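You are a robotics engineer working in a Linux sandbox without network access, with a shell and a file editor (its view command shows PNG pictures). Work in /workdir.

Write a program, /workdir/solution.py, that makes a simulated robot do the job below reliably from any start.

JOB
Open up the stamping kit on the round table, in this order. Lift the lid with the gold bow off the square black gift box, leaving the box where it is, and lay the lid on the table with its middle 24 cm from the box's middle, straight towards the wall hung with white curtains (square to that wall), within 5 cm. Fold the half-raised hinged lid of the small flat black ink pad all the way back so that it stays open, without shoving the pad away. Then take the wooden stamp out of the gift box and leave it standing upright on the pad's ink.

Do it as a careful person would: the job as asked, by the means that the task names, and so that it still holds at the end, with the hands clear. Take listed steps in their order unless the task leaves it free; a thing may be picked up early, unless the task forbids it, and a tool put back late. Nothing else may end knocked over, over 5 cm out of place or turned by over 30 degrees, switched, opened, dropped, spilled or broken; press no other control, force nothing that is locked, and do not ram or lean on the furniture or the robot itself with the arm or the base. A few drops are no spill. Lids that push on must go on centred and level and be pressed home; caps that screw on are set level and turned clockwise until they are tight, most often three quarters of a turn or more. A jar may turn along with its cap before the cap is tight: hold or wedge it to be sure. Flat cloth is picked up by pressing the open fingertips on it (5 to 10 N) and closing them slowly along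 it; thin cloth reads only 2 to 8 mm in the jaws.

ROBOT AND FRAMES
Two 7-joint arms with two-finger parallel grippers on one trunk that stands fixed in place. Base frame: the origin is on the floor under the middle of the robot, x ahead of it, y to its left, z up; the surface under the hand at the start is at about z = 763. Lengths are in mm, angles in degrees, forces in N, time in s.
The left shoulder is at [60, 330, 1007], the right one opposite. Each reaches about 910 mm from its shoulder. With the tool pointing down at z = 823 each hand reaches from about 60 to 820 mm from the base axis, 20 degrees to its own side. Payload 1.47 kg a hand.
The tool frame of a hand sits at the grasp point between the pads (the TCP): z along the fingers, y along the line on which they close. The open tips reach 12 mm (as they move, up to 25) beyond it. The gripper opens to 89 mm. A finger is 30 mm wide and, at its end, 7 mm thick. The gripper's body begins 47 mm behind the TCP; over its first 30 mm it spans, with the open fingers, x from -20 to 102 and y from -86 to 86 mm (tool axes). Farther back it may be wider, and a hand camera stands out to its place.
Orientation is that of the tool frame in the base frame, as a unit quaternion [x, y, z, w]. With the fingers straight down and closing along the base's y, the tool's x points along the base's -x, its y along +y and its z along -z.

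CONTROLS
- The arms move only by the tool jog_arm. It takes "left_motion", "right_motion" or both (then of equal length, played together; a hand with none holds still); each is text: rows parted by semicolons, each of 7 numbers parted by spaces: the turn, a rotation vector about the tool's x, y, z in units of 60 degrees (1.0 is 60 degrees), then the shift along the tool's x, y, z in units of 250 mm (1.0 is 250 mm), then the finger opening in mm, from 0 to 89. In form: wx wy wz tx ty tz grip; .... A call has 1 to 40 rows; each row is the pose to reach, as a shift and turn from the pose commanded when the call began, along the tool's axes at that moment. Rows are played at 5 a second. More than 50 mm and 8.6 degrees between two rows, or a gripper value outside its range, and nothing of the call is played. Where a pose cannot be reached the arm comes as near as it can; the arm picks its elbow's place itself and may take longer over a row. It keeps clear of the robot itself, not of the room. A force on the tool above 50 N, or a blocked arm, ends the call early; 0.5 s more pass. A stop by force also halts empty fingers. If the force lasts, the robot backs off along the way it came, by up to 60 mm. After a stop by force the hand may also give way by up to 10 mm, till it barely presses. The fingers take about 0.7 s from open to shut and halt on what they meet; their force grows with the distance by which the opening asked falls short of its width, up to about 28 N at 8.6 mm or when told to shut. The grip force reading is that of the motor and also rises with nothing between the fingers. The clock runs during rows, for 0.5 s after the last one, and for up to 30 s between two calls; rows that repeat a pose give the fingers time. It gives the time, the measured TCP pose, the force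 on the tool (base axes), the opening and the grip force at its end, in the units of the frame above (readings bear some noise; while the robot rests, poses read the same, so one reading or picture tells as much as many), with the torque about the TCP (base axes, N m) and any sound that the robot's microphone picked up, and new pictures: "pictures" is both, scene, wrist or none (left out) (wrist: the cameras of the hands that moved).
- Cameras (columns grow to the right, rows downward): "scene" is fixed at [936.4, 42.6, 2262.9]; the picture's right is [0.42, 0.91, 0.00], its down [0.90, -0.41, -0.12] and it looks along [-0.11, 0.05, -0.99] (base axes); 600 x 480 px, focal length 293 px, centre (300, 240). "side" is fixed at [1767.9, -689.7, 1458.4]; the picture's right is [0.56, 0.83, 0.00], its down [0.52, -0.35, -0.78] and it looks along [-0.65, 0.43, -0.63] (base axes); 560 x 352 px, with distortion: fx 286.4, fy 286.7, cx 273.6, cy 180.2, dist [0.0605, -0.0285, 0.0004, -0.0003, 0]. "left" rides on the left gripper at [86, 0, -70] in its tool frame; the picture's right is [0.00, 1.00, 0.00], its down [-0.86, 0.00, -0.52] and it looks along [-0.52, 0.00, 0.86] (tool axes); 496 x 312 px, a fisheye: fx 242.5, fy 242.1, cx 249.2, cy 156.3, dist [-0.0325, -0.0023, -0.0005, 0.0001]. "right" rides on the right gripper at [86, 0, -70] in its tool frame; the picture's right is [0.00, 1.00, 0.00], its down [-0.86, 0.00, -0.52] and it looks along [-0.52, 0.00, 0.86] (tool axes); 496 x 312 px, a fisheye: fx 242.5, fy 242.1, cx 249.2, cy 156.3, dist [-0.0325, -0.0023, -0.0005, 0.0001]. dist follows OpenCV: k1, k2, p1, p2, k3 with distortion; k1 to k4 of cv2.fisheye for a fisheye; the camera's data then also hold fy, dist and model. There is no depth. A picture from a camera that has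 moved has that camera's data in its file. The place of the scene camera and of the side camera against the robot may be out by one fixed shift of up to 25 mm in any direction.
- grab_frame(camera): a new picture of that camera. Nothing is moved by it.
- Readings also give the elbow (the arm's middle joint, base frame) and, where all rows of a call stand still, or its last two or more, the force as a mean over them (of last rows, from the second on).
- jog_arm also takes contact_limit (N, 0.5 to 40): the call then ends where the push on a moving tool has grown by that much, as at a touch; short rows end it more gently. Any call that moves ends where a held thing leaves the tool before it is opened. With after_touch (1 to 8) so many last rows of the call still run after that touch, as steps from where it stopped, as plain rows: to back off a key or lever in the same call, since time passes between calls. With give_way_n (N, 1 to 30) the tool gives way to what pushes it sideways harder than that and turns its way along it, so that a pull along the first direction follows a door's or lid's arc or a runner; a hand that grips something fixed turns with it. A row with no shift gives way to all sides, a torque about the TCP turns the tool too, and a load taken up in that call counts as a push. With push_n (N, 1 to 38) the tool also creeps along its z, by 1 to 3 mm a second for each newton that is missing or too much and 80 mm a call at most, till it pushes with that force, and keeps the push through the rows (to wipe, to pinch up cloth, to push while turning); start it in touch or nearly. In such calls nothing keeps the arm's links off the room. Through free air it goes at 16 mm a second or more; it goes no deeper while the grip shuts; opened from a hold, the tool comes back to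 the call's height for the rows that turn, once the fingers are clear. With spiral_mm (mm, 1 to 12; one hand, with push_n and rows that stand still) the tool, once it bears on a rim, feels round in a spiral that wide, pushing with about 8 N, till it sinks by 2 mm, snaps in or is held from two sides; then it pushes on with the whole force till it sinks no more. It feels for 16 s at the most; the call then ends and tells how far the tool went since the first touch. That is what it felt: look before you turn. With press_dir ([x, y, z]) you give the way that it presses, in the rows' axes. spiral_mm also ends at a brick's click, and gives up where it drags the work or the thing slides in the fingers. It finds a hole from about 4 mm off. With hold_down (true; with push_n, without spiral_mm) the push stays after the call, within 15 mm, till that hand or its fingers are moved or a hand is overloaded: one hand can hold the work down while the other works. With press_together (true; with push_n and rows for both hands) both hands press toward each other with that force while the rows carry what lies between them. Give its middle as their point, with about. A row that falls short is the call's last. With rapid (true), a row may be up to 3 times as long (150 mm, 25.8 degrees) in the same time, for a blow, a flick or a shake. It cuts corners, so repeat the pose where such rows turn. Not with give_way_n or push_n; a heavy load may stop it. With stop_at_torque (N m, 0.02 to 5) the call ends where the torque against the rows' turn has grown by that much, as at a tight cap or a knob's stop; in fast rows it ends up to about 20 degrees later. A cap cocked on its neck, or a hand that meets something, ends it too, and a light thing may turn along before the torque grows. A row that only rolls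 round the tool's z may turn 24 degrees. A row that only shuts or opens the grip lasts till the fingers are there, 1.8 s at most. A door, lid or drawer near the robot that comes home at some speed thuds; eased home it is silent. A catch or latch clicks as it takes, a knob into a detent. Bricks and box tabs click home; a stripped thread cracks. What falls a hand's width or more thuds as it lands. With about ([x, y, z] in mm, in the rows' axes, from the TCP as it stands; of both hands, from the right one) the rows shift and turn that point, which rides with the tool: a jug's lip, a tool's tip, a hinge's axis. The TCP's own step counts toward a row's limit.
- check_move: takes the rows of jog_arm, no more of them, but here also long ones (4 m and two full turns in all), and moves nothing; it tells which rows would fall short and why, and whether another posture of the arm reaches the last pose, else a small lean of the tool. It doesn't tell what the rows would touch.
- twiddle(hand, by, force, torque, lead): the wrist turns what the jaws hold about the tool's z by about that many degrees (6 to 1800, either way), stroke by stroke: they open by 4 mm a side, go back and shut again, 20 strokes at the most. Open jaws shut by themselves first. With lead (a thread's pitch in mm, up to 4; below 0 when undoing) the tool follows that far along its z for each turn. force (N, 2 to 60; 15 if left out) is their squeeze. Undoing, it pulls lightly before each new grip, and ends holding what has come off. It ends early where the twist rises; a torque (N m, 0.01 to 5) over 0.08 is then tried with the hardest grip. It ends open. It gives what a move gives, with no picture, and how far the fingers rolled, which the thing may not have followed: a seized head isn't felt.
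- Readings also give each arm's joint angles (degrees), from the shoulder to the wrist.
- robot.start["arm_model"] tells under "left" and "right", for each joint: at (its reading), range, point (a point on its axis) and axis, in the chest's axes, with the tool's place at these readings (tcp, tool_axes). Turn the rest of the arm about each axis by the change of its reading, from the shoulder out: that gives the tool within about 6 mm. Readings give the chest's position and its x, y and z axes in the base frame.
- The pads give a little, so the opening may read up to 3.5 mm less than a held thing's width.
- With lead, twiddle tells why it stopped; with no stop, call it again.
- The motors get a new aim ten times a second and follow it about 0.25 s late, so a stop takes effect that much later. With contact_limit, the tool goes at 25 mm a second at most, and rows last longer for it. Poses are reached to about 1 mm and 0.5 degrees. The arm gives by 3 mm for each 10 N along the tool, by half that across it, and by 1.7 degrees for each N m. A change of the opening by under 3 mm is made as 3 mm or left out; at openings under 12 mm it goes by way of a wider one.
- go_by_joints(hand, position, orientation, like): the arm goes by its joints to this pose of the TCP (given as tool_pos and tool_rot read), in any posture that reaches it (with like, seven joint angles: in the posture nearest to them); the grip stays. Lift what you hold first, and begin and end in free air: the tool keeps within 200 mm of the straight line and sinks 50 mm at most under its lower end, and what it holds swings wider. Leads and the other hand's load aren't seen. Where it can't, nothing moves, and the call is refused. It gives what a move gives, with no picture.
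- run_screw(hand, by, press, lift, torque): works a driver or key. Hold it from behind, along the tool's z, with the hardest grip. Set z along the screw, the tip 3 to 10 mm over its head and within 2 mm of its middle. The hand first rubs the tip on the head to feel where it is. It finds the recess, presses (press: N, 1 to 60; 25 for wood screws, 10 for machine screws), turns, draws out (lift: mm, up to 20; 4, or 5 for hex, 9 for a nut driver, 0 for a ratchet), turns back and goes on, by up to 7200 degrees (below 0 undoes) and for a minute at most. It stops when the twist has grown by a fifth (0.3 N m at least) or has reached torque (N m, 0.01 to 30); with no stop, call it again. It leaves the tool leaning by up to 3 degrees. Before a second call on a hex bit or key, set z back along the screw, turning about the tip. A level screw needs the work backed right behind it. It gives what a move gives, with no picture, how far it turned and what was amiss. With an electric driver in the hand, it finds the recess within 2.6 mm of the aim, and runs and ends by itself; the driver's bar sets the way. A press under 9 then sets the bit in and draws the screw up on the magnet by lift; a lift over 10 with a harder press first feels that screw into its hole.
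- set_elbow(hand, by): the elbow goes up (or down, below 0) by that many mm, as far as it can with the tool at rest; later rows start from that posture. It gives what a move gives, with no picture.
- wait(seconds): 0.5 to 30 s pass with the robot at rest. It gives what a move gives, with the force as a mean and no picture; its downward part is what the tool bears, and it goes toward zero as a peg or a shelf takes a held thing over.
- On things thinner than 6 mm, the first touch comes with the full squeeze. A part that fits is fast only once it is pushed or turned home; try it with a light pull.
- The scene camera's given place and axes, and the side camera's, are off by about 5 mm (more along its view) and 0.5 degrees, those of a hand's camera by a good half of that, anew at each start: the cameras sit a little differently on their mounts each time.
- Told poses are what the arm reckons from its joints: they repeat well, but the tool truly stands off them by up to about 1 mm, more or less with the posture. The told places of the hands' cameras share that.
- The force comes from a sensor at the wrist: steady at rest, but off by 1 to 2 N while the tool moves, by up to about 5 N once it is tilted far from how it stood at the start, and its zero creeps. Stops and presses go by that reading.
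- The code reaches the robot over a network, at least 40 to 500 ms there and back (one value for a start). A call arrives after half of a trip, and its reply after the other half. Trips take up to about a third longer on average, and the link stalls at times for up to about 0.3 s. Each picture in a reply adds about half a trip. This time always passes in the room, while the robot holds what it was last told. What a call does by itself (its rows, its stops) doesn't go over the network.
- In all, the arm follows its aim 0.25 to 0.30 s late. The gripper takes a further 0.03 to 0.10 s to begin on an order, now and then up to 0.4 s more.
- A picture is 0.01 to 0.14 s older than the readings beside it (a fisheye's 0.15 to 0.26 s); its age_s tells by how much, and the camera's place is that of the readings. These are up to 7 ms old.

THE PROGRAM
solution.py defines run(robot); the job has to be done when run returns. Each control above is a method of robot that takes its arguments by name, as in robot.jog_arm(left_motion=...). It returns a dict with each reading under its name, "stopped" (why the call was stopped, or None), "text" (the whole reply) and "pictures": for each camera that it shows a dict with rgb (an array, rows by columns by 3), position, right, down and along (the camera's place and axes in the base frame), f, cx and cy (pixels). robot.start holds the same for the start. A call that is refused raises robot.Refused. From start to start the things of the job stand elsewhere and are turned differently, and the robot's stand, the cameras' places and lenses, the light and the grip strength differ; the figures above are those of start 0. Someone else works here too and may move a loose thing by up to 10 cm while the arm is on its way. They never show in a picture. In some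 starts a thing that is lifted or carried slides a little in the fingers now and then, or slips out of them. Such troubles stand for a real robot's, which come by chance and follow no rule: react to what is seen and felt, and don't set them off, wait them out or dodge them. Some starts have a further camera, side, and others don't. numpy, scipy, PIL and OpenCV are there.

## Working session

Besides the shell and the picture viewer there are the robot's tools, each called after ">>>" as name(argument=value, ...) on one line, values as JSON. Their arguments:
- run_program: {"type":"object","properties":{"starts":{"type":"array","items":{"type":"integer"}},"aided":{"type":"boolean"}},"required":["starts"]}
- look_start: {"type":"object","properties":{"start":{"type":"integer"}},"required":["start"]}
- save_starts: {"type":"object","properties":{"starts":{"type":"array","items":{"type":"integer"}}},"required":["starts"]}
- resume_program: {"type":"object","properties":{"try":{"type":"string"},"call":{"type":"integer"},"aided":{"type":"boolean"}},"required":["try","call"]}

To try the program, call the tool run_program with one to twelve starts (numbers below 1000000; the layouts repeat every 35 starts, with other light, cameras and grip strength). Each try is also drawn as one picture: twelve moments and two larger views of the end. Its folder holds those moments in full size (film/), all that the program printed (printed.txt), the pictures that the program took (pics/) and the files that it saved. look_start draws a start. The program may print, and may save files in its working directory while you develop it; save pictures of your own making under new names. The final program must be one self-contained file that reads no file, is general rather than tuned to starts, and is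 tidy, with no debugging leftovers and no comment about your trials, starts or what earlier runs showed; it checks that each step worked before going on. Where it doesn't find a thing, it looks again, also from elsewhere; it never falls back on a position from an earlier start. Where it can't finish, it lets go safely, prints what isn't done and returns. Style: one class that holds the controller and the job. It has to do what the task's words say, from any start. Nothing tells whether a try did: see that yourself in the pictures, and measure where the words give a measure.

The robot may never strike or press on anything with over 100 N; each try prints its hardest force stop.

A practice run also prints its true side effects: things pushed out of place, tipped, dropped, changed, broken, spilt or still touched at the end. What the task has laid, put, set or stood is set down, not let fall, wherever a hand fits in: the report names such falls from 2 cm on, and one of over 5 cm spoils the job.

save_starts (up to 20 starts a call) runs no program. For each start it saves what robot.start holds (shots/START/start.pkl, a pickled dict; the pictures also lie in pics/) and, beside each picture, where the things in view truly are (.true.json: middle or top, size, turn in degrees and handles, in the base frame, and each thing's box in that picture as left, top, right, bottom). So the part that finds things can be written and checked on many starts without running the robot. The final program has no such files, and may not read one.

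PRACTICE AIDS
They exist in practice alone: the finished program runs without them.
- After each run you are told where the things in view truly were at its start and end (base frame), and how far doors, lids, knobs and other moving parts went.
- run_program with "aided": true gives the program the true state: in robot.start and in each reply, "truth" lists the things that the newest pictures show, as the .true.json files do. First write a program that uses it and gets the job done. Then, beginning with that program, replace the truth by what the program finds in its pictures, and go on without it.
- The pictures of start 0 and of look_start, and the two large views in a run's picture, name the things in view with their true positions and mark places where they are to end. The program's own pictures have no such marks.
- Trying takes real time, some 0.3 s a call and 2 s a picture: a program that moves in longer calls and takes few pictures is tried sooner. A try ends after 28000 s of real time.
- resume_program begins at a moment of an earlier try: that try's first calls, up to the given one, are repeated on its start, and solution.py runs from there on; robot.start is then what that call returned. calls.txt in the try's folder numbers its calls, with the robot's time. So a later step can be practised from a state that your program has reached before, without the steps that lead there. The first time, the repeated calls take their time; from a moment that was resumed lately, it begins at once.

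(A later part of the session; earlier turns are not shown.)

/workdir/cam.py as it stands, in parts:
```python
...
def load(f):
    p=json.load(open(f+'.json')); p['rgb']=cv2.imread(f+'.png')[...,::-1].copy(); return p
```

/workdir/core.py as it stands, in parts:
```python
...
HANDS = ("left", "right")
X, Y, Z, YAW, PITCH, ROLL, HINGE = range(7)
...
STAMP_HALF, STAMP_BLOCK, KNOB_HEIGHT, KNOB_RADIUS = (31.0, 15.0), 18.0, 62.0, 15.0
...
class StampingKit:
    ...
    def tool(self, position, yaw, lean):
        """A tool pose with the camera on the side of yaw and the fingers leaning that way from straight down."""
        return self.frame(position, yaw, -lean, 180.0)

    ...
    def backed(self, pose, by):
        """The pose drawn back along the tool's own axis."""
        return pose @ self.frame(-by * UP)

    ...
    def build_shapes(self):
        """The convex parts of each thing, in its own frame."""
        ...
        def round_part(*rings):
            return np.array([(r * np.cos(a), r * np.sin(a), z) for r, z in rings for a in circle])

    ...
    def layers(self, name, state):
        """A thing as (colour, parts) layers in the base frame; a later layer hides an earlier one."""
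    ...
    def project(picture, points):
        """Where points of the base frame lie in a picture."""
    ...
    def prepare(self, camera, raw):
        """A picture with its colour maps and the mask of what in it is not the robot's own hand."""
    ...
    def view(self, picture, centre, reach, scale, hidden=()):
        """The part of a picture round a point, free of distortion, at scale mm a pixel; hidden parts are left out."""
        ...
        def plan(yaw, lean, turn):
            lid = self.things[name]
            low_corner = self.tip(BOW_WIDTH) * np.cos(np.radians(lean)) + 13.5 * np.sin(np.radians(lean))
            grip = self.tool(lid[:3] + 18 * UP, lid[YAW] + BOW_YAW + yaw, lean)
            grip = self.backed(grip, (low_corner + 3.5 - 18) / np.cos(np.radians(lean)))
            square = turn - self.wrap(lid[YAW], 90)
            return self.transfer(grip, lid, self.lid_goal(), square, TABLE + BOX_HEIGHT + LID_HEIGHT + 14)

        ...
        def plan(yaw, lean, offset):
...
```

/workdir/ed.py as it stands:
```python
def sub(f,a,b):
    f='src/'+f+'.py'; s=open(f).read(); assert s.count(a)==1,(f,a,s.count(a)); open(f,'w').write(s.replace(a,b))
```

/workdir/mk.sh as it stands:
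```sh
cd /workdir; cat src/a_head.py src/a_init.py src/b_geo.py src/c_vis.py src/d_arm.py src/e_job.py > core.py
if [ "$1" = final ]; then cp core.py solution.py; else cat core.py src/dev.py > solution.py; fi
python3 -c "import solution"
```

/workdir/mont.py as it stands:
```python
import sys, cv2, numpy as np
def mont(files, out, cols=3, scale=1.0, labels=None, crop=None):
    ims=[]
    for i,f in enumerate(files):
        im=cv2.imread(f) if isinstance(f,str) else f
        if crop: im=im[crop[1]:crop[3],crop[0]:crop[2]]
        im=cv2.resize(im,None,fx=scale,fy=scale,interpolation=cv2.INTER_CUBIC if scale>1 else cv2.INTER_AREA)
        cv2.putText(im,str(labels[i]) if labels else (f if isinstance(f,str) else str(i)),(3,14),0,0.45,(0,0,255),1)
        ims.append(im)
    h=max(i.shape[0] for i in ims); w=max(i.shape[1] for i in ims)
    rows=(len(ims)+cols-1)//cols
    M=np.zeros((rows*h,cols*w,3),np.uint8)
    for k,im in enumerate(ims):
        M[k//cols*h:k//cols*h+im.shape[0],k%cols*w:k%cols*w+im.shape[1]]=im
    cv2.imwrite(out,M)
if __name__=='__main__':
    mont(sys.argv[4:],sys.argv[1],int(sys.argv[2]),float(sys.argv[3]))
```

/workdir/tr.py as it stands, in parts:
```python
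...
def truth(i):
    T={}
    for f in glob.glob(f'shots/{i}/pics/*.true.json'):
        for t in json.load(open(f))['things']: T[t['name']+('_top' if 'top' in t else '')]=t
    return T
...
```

>>> run_program(starts=[0,1,2,3], aided=true)

```text
start 0: the program ran to its end; ended at 112 s after 51 calls; force stops 0; side effects: none; picture: runs/006_start0/film.png
truly, at the start (base frame, mm): box lid middle [520.0, 120.0, 860.0], turned -90.0 degrees; far round table top [1051.0, 118.0, 763.0], turned -90.0 degrees; ink pad lid middle [406.0, -28.0, 813.0], turned to 70.0 degrees (shut 0.0, open 178.0); ink pad top [372.0, -33.0, 776.0], turned -80.0 degrees; gift box middle [520.0, 120.0, 811.0], turned -90.0 degrees; ink pad middle [372.0, -33.0, 771.0], turned -80.0 degrees; goblet middle [989.0, -272.0, 837.0], turned -90.0 degrees
truly, at the end (base frame, mm): box lid middle [756.0, 119.0, 789.0], turned 1.0 degrees; far round table top [1051.0, 118.0, 763.0], turned -90.0 degrees; ink pad lid middle [446.0, -21.0, 766.0], turned to 178.0 degrees (shut 0.0, open 178.0); rubber stamp middle [372.0, -34.0, 815.0], turned -84.0 degrees; ink pad top [373.0, -33.0, 776.0], turned -80.0 degrees; gift box middle [520.0, 120.0, 811.0], turned -90.0 degrees
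truly, parts that move: ink pad lid turns from 0 (shut) to 178 (open) degrees: 70 at the start, 70 to 178 on the way, 178 at the end; pointed stand chandelier turns from -35 (shut) to 35 (open) degrees: 0 at the start, 0 to 0 on the way, 0 at the end
solution.py:270: RuntimeWarning: overflow encountered in multiply
  return cv2.distanceTransform(np.uint8(canvas == 0), cv2.DIST_L2, 3) * view["scale"] <= by
  stance ('left', 0, 20, 90) 0.0s
  [8s] #4 spot shut box True [518.9 119.4 862.  180.    0.    0.    0. ] q0.91 truth [520.0, 120.0, 860.0] -90.0 0 
  grip left 18.0
    [33s] stopped: stopped in row 7 (left hand): the force on the tool changed by as much as was asked; the commanded pose now li [[754.6, 119.2, 824.0], [360.5, -428.8, 1047.1]] [18.0, 88.8]
  [42s] #5 spot lid True [756.5 118.8 791.  -88.9   0.    0.    0. ] q0.89 truth [756.0, 119.0, 789.0] 1.0 0 
  [42s] #5 spot box True [521.6 121.9 763.   89.2   0.    0.    0. ] q0.79 truth [520.0, 120.0, 811.0] -90.0 0 
lid True True
  stance ('left', 300, 0, -25) 0.1s
  [45s] #6 spot pad True [370.2 -33.9 763.    9.7   0.    0.   70. ] q0.89 truth [372.0, -33.0, 771.0] -80.0 0 70.0
  [61s] #7 spot pad True [371.  -34.1 763.    9.6   0.    0.  178. ] q0.97 truth [373.0, -33.0, 771.0] -80.0 0 178.0
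pad True
  stance ('left', 225, 0, 0) 2.3s
  [66s] #8 spot stamp True [518.  119.9 829.  135.3   0.    0.    0. ] q0.79 truth [520.0, 120.0, 805.0] -45.0 0 
  stance ('left', 195, 0, 0) 2.4s
  [72s] #9 spot stamp True [519.2 118.7 829.  138.9   0.    0.    0. ] q0.80 truth [520.0, 120.0, 805.0] -45.0 0 
  grip left 27.2
    [99s] stopped: stopped in row 7 (left hand): the force on the tool changed by as much as was asked; the commanded pose now li [[371.3, -34.2, 843.8], [360.3, -428.9, 1047.2]] [27.2, 88.8]
  [108s] #14 spot stamp True [370.7 -34.5 838.   96.    0.    0.    0. ] q0.86 truth [372.0, -34.0, 815.0] -84.0 0 
  [108s] #14 spot pad True [370.7 -33.4 763.    9.8   0.    0.  178. ] q0.94 truth [373.0, -33.0, 771.0] -80.0 0 178.0
stamp True True
end {'pad': array([370.7, -33.4, 763. ,   9.8,   0. ,   0. , 178. ]), 'lid': array([756.5, 118.8, 791. , -88.9,   0. ,   0. ,   0. ]), 'box': array([521.6, 121.9, 763. ,  89.2,   0. ,   0. ,   0. ]), 'stamp': array([370.7, -34.5, 838. ,  96. ,   0. ,   0. ,   0. ])} cpu 9

start 1: the program ran to its end; ended at 64 s after 33 calls; force stops 0; side effects: none; picture: runs/006_start1/film.png
truly, at the start (base frame, mm): box lid middle [570.0, 120.0, 860.0], turned -90.0 degrees; far round table top [1101.0, 118.0, 763.0], turned -90.0 degrees; ink pad lid middle [575.0, -106.0, 813.0], turned to 70.0 degrees (shut 0.0, open 178.0); ink pad top [609.0, -102.0, 776.0], turned 96.0 degrees; gift box middle [570.0, 120.0, 811.0], turned -90.0 degrees; ink pad middle [609.0, -102.0, 771.0], turned 96.0 degrees
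truly, at the end (base frame, mm): box lid middle [808.0, 119.0, 789.0], turned 2.0 degrees; far round table top [1101.0, 118.0, 763.0], turned -90.0 degrees; ink pad lid middle [535.0, -110.0, 766.0], turned to 178.0 degrees (shut 0.0, open 178.0); rubber stamp middle [570.0, 120.0, 805.0], turned -45.0 degrees; ink pad top [609.0, -102.0, 776.0], turned 96.0 degrees; gift box middle [570.0, 120.0, 811.0], turned -90.0 degrees
truly, parts that move: ink pad lid turns from 0 (shut) to 178 (open) degrees: 70 at the start, 70 to 178 on the way, 178 at the end
solution.py:270: RuntimeWarning: overflow encountered in multiply
  return cv2.distanceTransform(np.uint8(canvas == 0), cv2.DIST_L2, 3) * view["scale"] <= by
  stance ('left', 180, 35, 90) 0.0s
  [7s] #4 spot shut box True [569.6 118.8 862.   -0.2   0.    0.    0. ] q0.87 truth [570.0, 120.0, 860.0] -90.0 0 
  grip left 17.9
    [28s] stopped: stopped in row 4 (left hand): the force on the tool changed by as much as was asked; the commanded pose now li [[801.0, 117.3, 829.3], [359.7, -429.2, 1047.2]] [17.9, 88.8]
  [36s] #5 spot lid True [808.  118.9 791.   91.7   0.    0.    0. ] q0.87 truth [808.0, 119.0, 789.0] 2.0 0 
  [36s] #5 spot box True [568.1 120.7 763.   -3.    0.    0.    0. ] q0.80 truth [570.0, 120.0, 811.0] -90.0 0 
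lid True True
  stance ('right', 180, 0, 25) 0.1s
  [43s] #6 spot pad True [ 609.  -102.6  763.   186.3    0.     0.    70. ] q0.96 truth [609.0, -102.0, 771.0] 96.0 0 70.0
  [58s] #7 spot pad True [ 608.2 -102.8  763.   186.2    0.     0.   178. ] q0.96 truth [609.0, -102.0, 771.0] 96.0 0 178.0
pad True
TROUBLE no hand can get there safely
end {'pad': array([ 608.2, -102.8,  763. ,  186.2,    0. ,    0. ,  178. ]), 'lid': array([808. , 118.9, 791. ,  91.7,   0. ,   0. ,   0. ]), 'box': array([568.1, 120.7, 763. ,  -3. ,   0. ,   0. ,   0. ]), 'stamp': array([568.1, 120.7, 829. ,  -3. ,   0. ,   0. ,   0. ])} cpu 4

start 2: the program ran to its end; ended at 73 s after 33 calls; force stops 0; side effects: none; picture: runs/006_start2/film.png
truly, at the start (base frame, mm): box lid middle [570.0, 170.0, 860.0], turned -90.0 degrees; far round table top [1101.0, 168.0, 763.0], turned -90.0 degrees; ink pad lid middle [651.0, -347.0, 813.0], turned to 70.0 degrees (shut 0.0, open 178.0); ink pad top [626.0, -324.0, 776.0], turned -133.0 degrees; ink pad middle [626.0, -324.0, 771.0], turned -133.0 degrees; gift box middle [570.0, 170.0, 811.0], turned -90.0 degrees
truly, at the end (base frame, mm): box lid middle [809.0, 167.0, 789.0], turned 2.0 degrees; far round table top [1101.0, 168.0, 763.0], turned -90.0 degrees; ink pad lid middle [681.0, -375.0, 766.0], turned to 178.0 degrees (shut 0.0, open 178.0); rubber stamp middle [570.0, 170.0, 805.0], turned -45.0 degrees; ink pad top [626.0, -324.0, 776.0], turned -133.0 degrees; ink pad middle [626.0, -324.0, 771.0], turned -133.0 degrees; gift box middle [570.0, 170.0, 811.0], turned -90.0 degrees
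truly, parts that move: ink pad lid turns from 0 (shut) to 178 (open) degrees: 70 at the start, 70 to 178 on the way, 178 at the end
solution.py:270: RuntimeWarning: overflow encountered in multiply
  return cv2.distanceTransform(np.uint8(canvas == 0), cv2.DIST_L2, 3) * view["scale"] <= by
  stance ('left', 0, 30, 90) 0.0s
  [8s] #4 spot shut box True [570.2 169.2 862.  179.9   0.    0.    0. ] q0.90 truth [570.0, 170.0, 860.0] -90.0 0 
  grip left 17.9
    [32s] stopped: stopped in row 4 (left hand): the force on the tool changed by as much as was asked; the commanded pose now li [[802.5, 167.2, 828.7], [359.7, -429.0, 1047.0]] [17.9, 88.8]
  [42s] #5 spot lid True [810.1 169.1 791.  -88.3   0.    0.    0. ] q0.88 truth [809.0, 167.0, 789.0] 2.0 0 
  [42s] #5 spot box True [570.1 172.6 763.  178.2   0.    0.    0. ] q0.80 truth [570.0, 170.0, 811.0] -90.0 0 
lid True True
  stance ('right', 30, 0, -25) 0.1s
  [48s] #6 spot pad True [ 625.  -322.6  763.   317.3    0.     0.    70. ] q0.95 truth [626.0, -324.0, 771.0] -133.0 0 70.0
  [65s] #7 spot pad True [ 624.5 -322.2  763.   316.9    0.     0.   178. ] q0.96 truth [626.0, -324.0, 771.0] -133.0 0 178.0
pad True
TROUBLE no hand can get there safely
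end {'pad': array([ 624.5, -322.2,  763. ,  316.9,    0. ,    0. ,  178. ]), 'lid': array([810.1, 169.1, 791. , -88.3,   0. ,   0. ,   0. ]), 'box': array([570.1, 172.6, 763. , 178.2,   0. ,   0. ,   0. ]), 'stamp': array([570.1, 172.6, 829. , 178.2,   0. ,   0. ,   0. ])} cpu 4

start 3: the program ran to its end; ended at 92 s after 51 calls; force stops 0; side effects: none; picture: runs/006_start3/film.png
truly, at the start (base frame, mm): box lid middle [520.0, 120.0, 860.0], turned -90.0 degrees; far round table top [1051.0, 118.0, 763.0], turned -90.0 degrees; ink pad lid middle [360.0, -76.0, 813.0], turned to 70.0 degrees (shut 0.0, open 178.0); ink pad top [377.0, -46.0, 776.0], turned 152.0 degrees; gift box middle [520.0, 120.0, 811.0], turned -90.0 degrees; ink pad middle [377.0, -46.0, 771.0], turned 152.0 degrees
truly, at the end (base frame, mm): box lid middle [760.0, 119.0, 789.0], turned 0.0 degrees; far round table top [1051.0, 118.0, 763.0], turned -90.0 degrees; ink pad lid middle [341.0, -113.0, 766.0], turned to 178.0 degrees (shut 0.0, open 178.0); rubber stamp middle [378.0, -45.0, 815.0], turned -33.0 degrees; ink pad top [377.0, -47.0, 776.0], turned 152.0 degrees; gift box middle [520.0, 120.0, 811.0], turned -90.0 degrees
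truly, parts that move: ink pad lid turns from 0 (shut) to 178 (open) degrees: 70 at the start, 70 to 178 on the way, 178 at the end; pointed stand chandelier turns from -35 (shut) to 35 (open) degrees: 0 at the start, 0 to 0 on the way, 0 at the end
solution.py:270: RuntimeWarning: overflow encountered in multiply
  return cv2.distanceTransform(np.uint8(canvas == 0), cv2.DIST_L2, 3) * view["scale"] <= by
  stance ('left', 0, 20, 90) 0.0s
  [6s] #4 spot shut box True [519.9 120.1 862.  179.8   0.    0.    0. ] q0.92 truth [520.0, 120.0, 860.0] -90.0 0 
  grip left 18.0
    [28s] stopped: stopped in row 9 (left hand): the force on the tool changed by as much as was asked; the commanded pose now li [[755.3, 117.8, 823.8], [360.1, -428.5, 1047.1]] [18.0, 88.9]
  [35s] #5 spot lid True [760.5 119.1 791.  -89.8   0.    0.    0. ] q0.90 truth [760.0, 119.0, 789.0] 0.0 0 
  [35s] #5 spot box True [521.  122.4 763.   -0.5   0.    0.    0. ] q0.80 truth [520.0, 120.0, 811.0] -90.0 0 
lid True True
  stance ('left', 60, 0, -25) 0.1s
  [38s] #6 spot pad True [376.2 -45.1 763.  242.    0.    0.   70. ] q0.80 truth [377.0, -46.0, 771.0] 152.0 0 70.0
  [53s] #7 spot pad True [376.6 -45.6 763.  241.7   0.    0.  178. ] q0.88 truth [376.0, -46.0, 771.0] 152.0 0 178.0
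pad True
  stance ('left', 330, 0, 0) 2.2s
  [56s] #8 spot stamp True [521.3 122.3 829.  137.5   0.    0.    0. ] q0.82 truth [520.0, 120.0, 805.0] -45.0 0 
  stance ('left', 180, 0, 180) 2.3s
  [60s] #9 spot stamp True [519.9 120.1 829.  136.8   0.    0.    0. ] q0.80 truth [520.0, 120.0, 805.0] -45.0 0 
  grip left 27.4
    [82s] stopped: stopped in row 6 (left hand): the force on the tool changed by as much as was asked; the commanded pose now li [[376.5, -47.3, 844.8], [360.1, -428.5, 1047.1]] [27.4, 88.9]
  [89s] #14 spot stamp True [376.6 -43.4 838.  148.6   0.    0.    0. ] q0.84 truth [378.0, -45.0, 815.0] -33.0 0 
  [89s] #14 spot pad True [376.  -45.2 763.  242.1   0.    0.  178. ] q0.90 truth [377.0, -47.0, 771.0] 152.0 0 178.0
stamp True True
end {'pad': array([376. , -45.2, 763. , 242.1,   0. ,   0. , 178. ]), 'lid': array([760.5, 119.1, 791. , -89.8,   0. ,   0. ,   0. ]), 'box': array([521. , 122.4, 763. ,  -0.5,   0. ,   0. ,   0. ]), 'stamp': array([376.6, -43.4, 838. , 148.6,   0. ,   0. ,   0. ])} cpu 8
```

View /workdir/runs/006_start0/film.png

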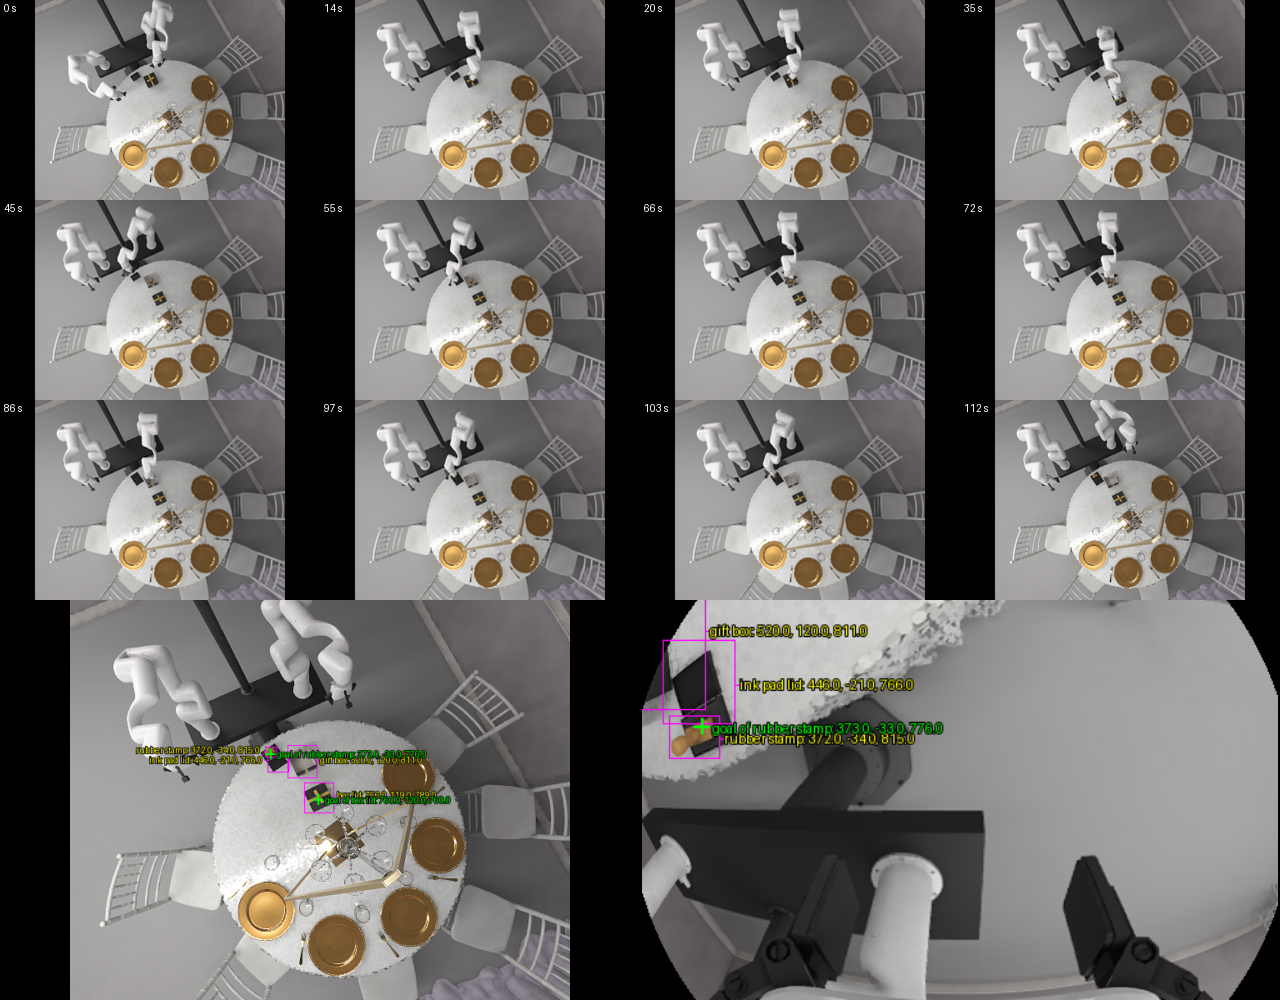

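```bash
cd /workdir; ls runs/006_start0 runs/006_start0/pics | head -80; cat runs/006_start0/calls.txt | cut -c1-200 | head -60
```

```text
runs/006_start0:
calls.txt
film
film.png
pics
printed.txt
shot001.pkl
shot002.pkl
shot003.pkl
shot004.pkl
shot005.pkl
shot006.pkl
shot007.pkl
shot008.pkl
shot009.pkl
shot010.pkl
shot011.pkl
shot012.pkl
shot013.pkl
shot014.pkl
solution.py

runs/006_start0/pics:
000_left.json
000_left.png
000_right.json
000_right.png
000_scene.json
000_scene.png
000_side.json
000_side.png
004_left.json
004_left.png
024_left.json
024_left.png
026_left.json
026_left.png
036_left.json
036_left.png
039_left.json
039_left.png
042_left.json
042_left.png
048_left.json
048_left.png
051_left.json
051_left.png
053_left.json
053_left.png
056_left.json
056_left.png
066_left.json
066_left.png
1 5.8 s go_by_joints
2 8.3 s go_by_joints
3 8.8 s grab_frame
4 10.5 s jog_arm
5 13.8 s jog_arm
6 15.6 s jog_arm
7 17.4 s jog_arm
8 20.4 s jog_arm
9 24.2 s jog_arm
10 28.0 s jog_arm
11 30.2 s jog_arm
12 32.6 s jog_arm
13 34.6 s jog_arm
14 36.5 s jog_arm
15 38.6 s jog_arm
16 39.9 s jog_arm
17 41.9 s jog_arm
18 42.4 s grab_frame
19 44.8 s go_by_joints
20 45.3 s grab_frame
21 47.3 s jog_arm
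22 49.9 s jog_arm
23 55.4 s jog_arm
24 57.4 s jog_arm
25 58.8 s jog_arm
26 61.0 s jog_arm
27 61.4 s grab_frame
28 66.5 s go_by_joints
29 66.8 s grab_frame
30 72.2 s jog_arm
31 72.7 s grab_frame
32 74.9 s jog_arm
33 78.3 s jog_arm
34 80.1 s jog_arm
35 81.9 s jog_arm
36 82.3 s grab_frame
37 85.9 s jog_arm
38 86.3 s grab_frame
39 90.8 s jog_arm
40 91.2 s grab_frame
41 93.6 s jog_arm
42 94.0 s grab_frame
43 96.8 s jog_arm
44 99.2 s jog_arm
45 101.2 s jog_arm
46 103.2 s jog_arm
47 105.0 s jog_arm
48 106.4 s jog_arm
49 108.3 s jog_arm
50 108.7 s grab_frame
51 111.4 s go_by_joints
```

```bash
cd /workdir; cat > sv.py <<'EOF'
import sys, pickle, glob, numpy as np, cv2, importlib
from mont import mont
import core
from core import *
np.set_printoptions(precision=1,suppress=True,linewidth=200)
class Off(StampingKit):
    def __init__(self):
        self.reading={}; self.shapes=self.build_shapes(); self.things={}; self.always_dark={}; self.camera_shift={h:np.zeros(3) for h in HANDS}; self.hand_clouds={}
def shots(run):
    k=Off()
    for f in sorted(glob.glob(f'runs/{run}/shot*.pkl')):
        s=pickle.load(open(f,'rb')); k.reading=s['reading']; k.things=s['things']
        s['P']=k.prepare(s['camera'],s['raw']); s['n']=int(f[-7:-4]); s['run']=run
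        yield k,s
def show(k,P,things,S=1.0):
    im=P['rgb'][...,::-1].copy(); m=P['maps']
    mm=np.uint8(255*np.stack([m['dark'],m['gold'],m['wood']],-1)); mm[P['seen']==0]//=3; mm[P['seen']==0]+=50
    out=[]
    for a in (im,mm):
        a=cv2.resize(a,None,fx=S,fy=S,interpolation=cv2.INTER_CUBIC)
        for name,st in things.items():
            if st is None: continue
            for col,parts in k.layers(name,st):
                for part in parts:
                    pts=np.vstack([np.linspace(p,q,6) for p in part for q in part]) if len(part)<=8 else part
                    uv=k.project(P,pts)*S+(S-1)/2
                    cv2.polylines(a,[cv2.convexHull(np.int32(uv*16))],True,(255,255,255) if len(out) else (0,255,0),1,cv2.LINE_AA,4)
        out.append(a)
    return out
if __name__=='__main__':
    run=sys.argv[1]; ns=[int(a) for a in sys.argv[2:]]
    ims=[];lab=[]
    for k,s in shots(run):
        if (not ns and s['camera'] in HANDS and s['n']>3) or s['n'] in ns:
            ims.append(s['raw']['rgb'][...,::-1].copy()); lab.append('%d %s t%.0f'%(s['n'],s['camera'],s['reading']['t']))
    mont(ims,'v/a.png',3 if len(ims)>4 else 2,1.0 if len(ims)>4 else 1.5,lab)
EOF
python3 sv.py 006_start0
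```

```text
(no output)
```

View /workdir/v/a.png

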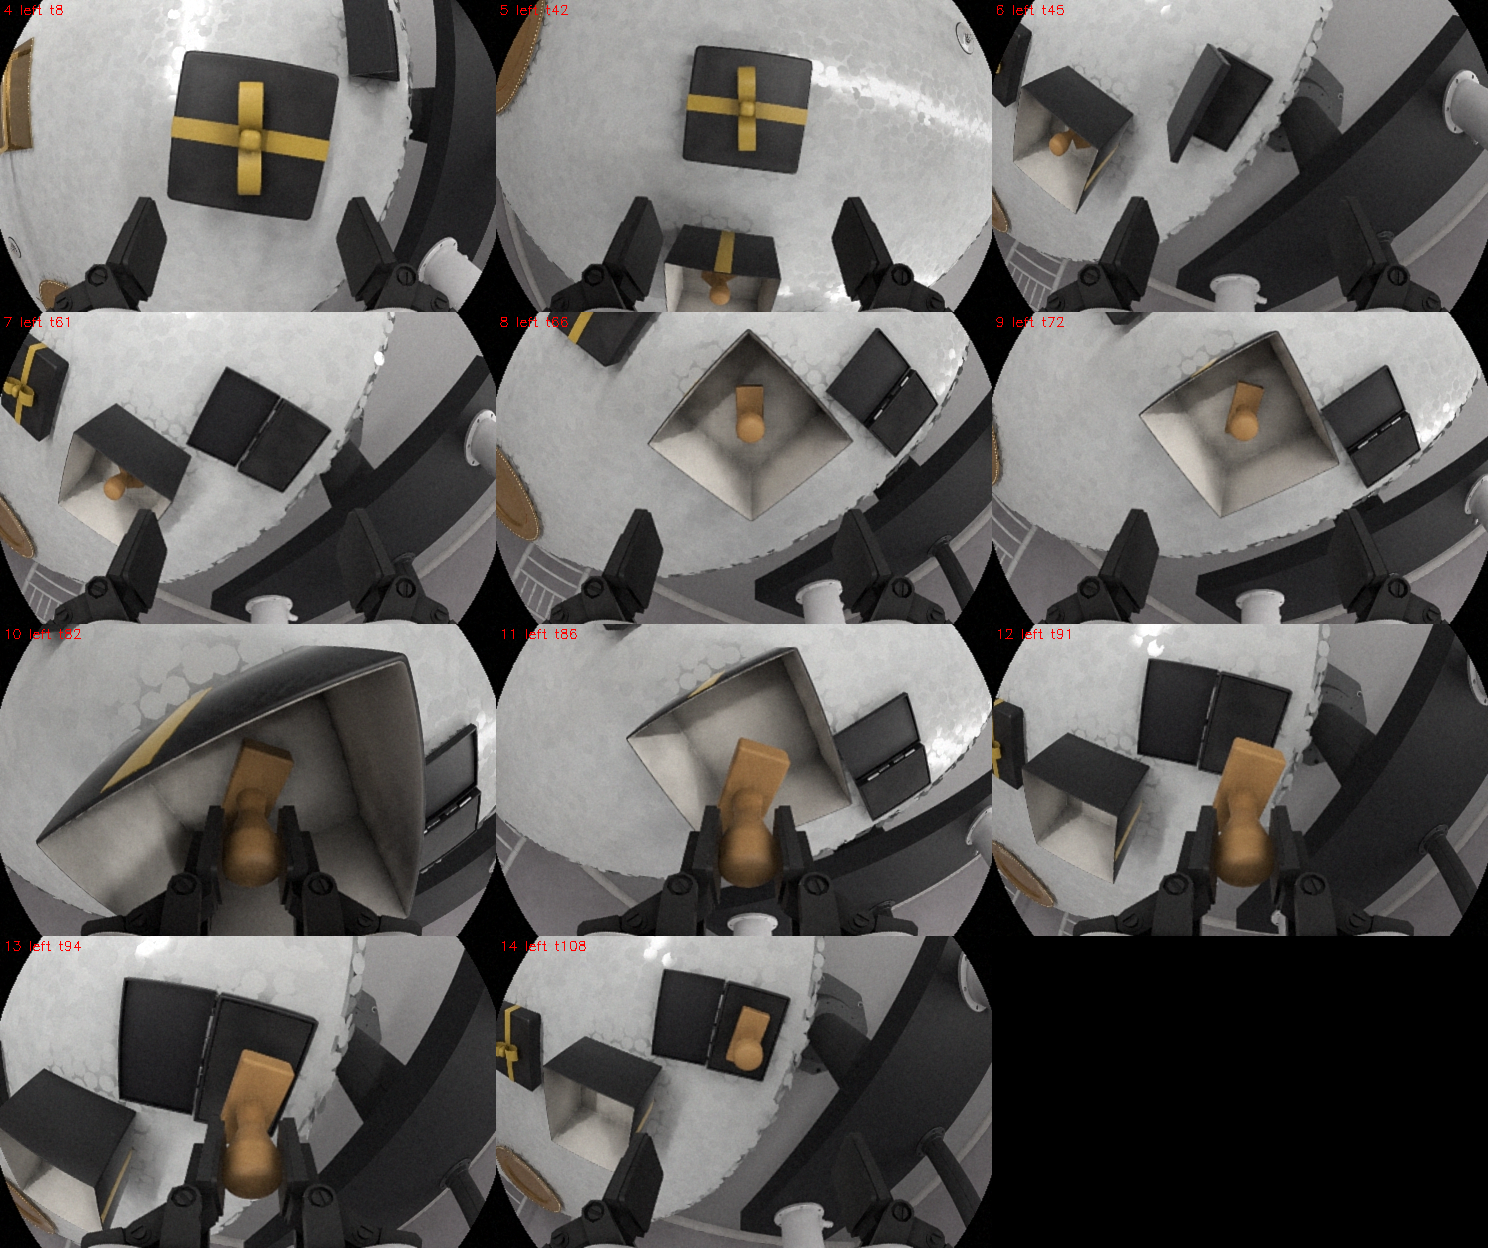

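```bash
cd /workdir; cat > t1.py <<'EOF'
from sv import *
ims=[]
for run in ('006_start0','006_start3'):
  for k,s in shots(run):
    if s['n'] in (7,8,10,11,13,14):
        t=s['truth'].get('rubber stamp'); print(s['n'],t,k.camera_shift['left'])
        if not t: continue
        st=np.r_[t['centre'][:2],t['centre'][2]-38+KNOB_HEIGHT,t['yaw'],0,0,0]
        a,b=show(k,s['P'],{'stamp':st},4)
        c=k.project(s['P'],np.array(t['centre'],float))*4; x,y=int(c[0]),int(c[1])
        R=330 if s['n'] in (10,11,13) else 165
        f=lambda a: cv2.resize(cv2.getRectSubPix(a,(2*R,2*R),(x,y)),(330,330))
        ims+=[f(a),f(b)]
mont(ims,'v/a.png',6,0.8)
EOF
python3 t1.py
```

```text
7 {'name': 'rubber stamp', 'centre': [520.0, 120.0, 805.0], 'size': [62.0, 30.0, 76.0], 'yaw': -45.0, 'tilt': 0, 'foot_top_z': [767.0, 843.0]} [-2.9 -1.5  4. ]
8 {'name': 'rubber stamp', 'centre': [520.0, 120.0, 805.0], 'size': [62.0, 30.0, 76.0], 'yaw': -45.0, 'tilt': 0, 'foot_top_z': [767.0, 843.0]} [-3.2 -1.7  3.8]
10 {'name': 'rubber stamp', 'centre': [519.0, 120.0, 805.0], 'size': [62.0, 30.0, 76.0], 'yaw': -45.0, 'tilt': 0, 'foot_top_z': [767.0, 843.0]} [-2.4 -1.6  3.6]
11 {'name': 'rubber stamp', 'centre': [520.0, 119.0, 912.0], 'size': [62.0, 30.0, 76.0], 'yaw': -45.0, 'tilt': 0, 'foot_top_z': [874.0, 950.0]} [-2.4 -1.6  3.6]
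13 {'name': 'rubber stamp', 'centre': [372.0, -34.0, 844.0], 'size': [62.0, 30.0, 76.0], 'yaw': -84.0, 'tilt': 0, 'foot_top_z': [806.0, 882.0]} [-2.4 -1.6  3.6]
14 {'name': 'rubber stamp', 'centre': [372.0, -34.0, 815.0], 'size': [62.0, 30.0, 76.0], 'yaw': -84.0, 'tilt': 0, 'foot_top_z': [777.0, 853.0]} [-3.4 -1.3  4.4]
7 {'name': 'rubber stamp', 'centre': [520.0, 120.0, 805.0], 'size': [62.0, 30.0, 76.0], 'yaw': -45.0, 'tilt': 0, 'foot_top_z': [767.0, 843.0]} [-0.7 -1.2  0.2]
8 {'name': 'rubber stamp', 'centre': [520.0, 120.0, 805.0], 'size': [62.0, 30.0, 76.0], 'yaw': -45.0, 'tilt': 0, 'foot_top_z': [767.0, 843.0]} [-0.7 -2.  -0.5]
10 {'name': 'rubber stamp', 'centre': [519.0, 119.0, 805.0], 'size': [62.0, 30.0, 76.0], 'yaw': -45.0, 'tilt': 1, 'foot_top_z': [767.0, 843.0]} [-0.8 -1.3 -0.5]
11 {'name': 'rubber stamp', 'centre': [519.0, 119.0, 912.0], 'size': [62.0, 30.0, 76.0], 'yaw': -45.0, 'tilt': 2, 'foot_top_z': [874.0, 951.0]} [-0.8 -1.3 -0.5]
13 {'name': 'rubber stamp', 'centre': [376.0, -46.0, 844.0], 'size': [62.0, 30.0, 76.0], 'yaw': -33.0, 'tilt': 3, 'foot_top_z': [805.0, 882.0]} [-0.8 -1.3 -0.5]
14 {'name': 'rubber stamp', 'centre': [378.0, -45.0, 815.0], 'size': [62.0, 30.0, 76.0], 'yaw': -33.0, 'tilt': 0, 'foot_top_z': [777.0, 853.0]} [-1.5 -1.   0.4]
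```

View /workdir/v/a.png

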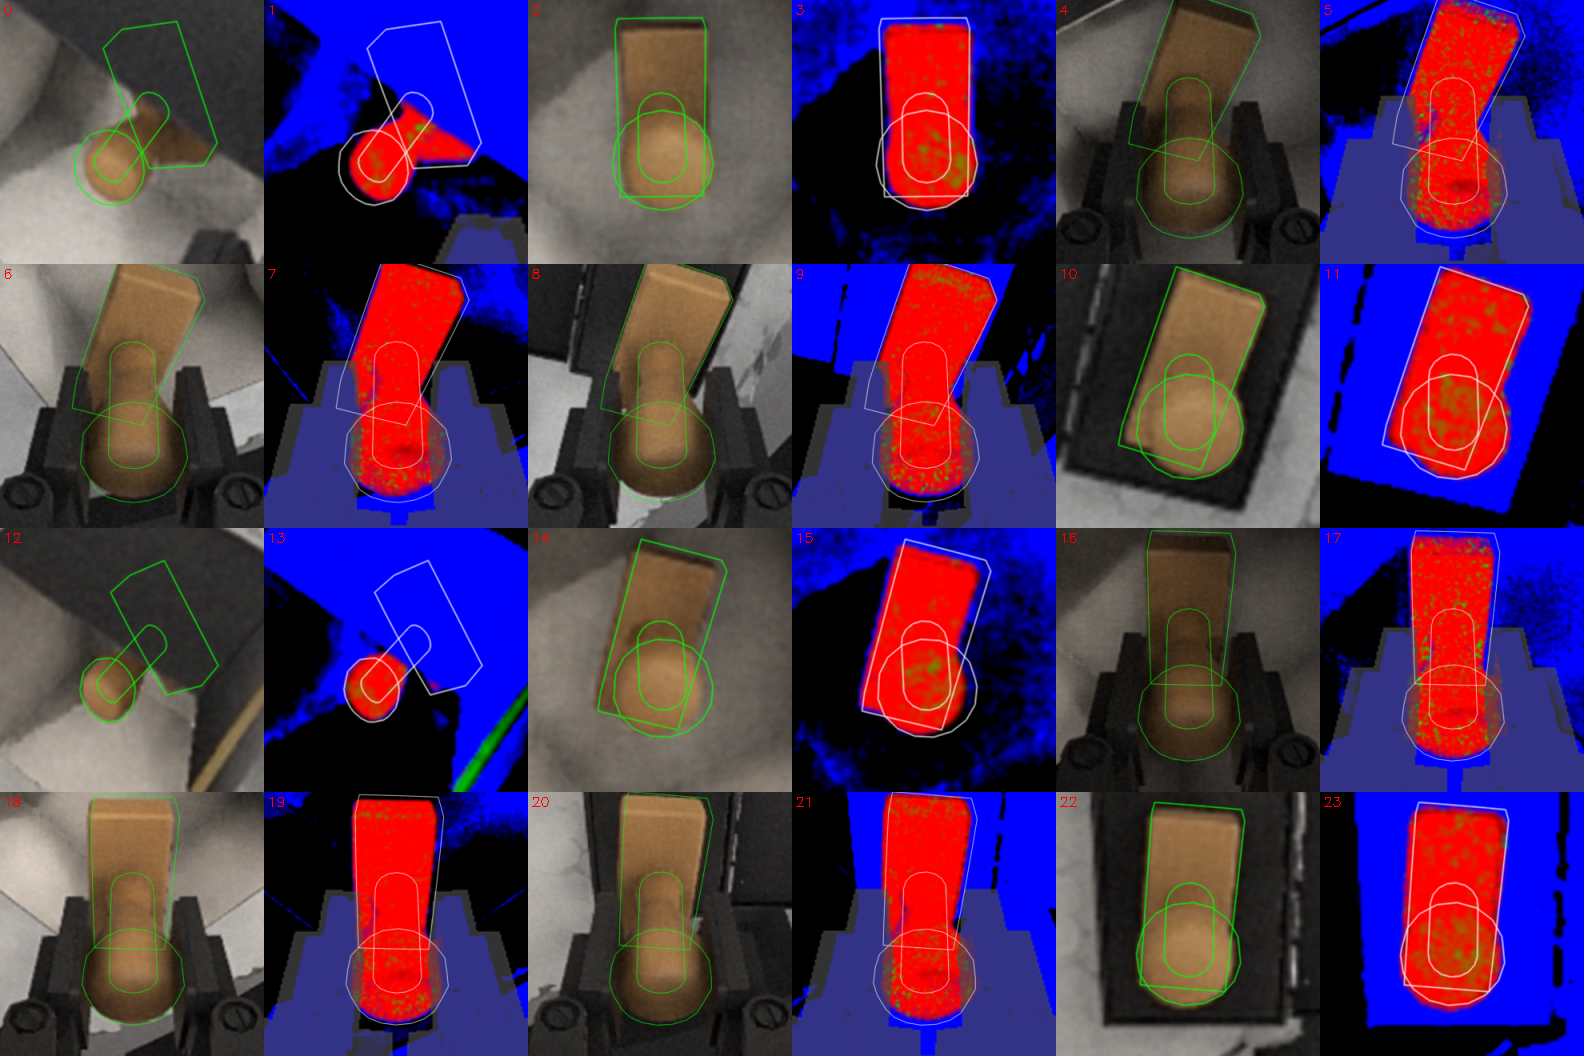

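```bash
cd /workdir; python3 - <<'EOF'
from ed import sub
sub('a_head','(31.0, 15.0), 18.0, 62.0, 15.0','(30.5, 14.5), 18.0, 62.0, 13.8')
sub('b_geo','(-KNOB_HEIGHT, STAMP_BLOCK - KNOB_HEIGHT)),\n                      round_part((8','(3 - KNOB_HEIGHT, STAMP_BLOCK - KNOB_HEIGHT)),\n                      round_part((8')
sub('c_vis','cv2.DIST_L2, 3) * view["scale"] <= by','cv2.DIST_L2, 3) <= by / view["scale"]')
sub('e_job','''        def plan(yaw, lean, flip):
            stamp, pad = self.things["stamp"], self.things["pad"]
            grip = self.backed(self.tool(stamp[:3], stamp[YAW] + yaw, lean), 5)''','''        def plan(yaw, lean, flip):
            stamp, pad = self.things["stamp"], self.things["pad"]
            grip = self.backed(self.tool(stamp[:3], stamp[YAW] + yaw, lean), 5 + lean / 5)''')
sub('e_job','plan, 56.0, "pad")','plan, 46.0, "pad")')
sub('e_job','poses[0], 56.0, 2','poses[0], 46.0, 2')
sub('dev','''            self.truth[t["name"] + ("_top" if "top" in t else "")] = t''','''            key = t["name"] + ("_top" if "top" in t else "")
            old = self.truth.get(key)
            if old and "centre" in t and key in ("ink pad", "gift box") + (() if self.holding else ("box lid", "rubber stamp")) and np.linalg.norm(np.subtract(old["centre"], t["centre"])) > 4:
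                print("    [%.0fs] MOVED" % reply["t"], key, old["centre"], old.get("yaw"), "->", t["centre"], t.get("yaw"), t.get("tilt"))
            self.truth[key] = t''')
EOF
sh mk.sh
```

```text
(no output)
```

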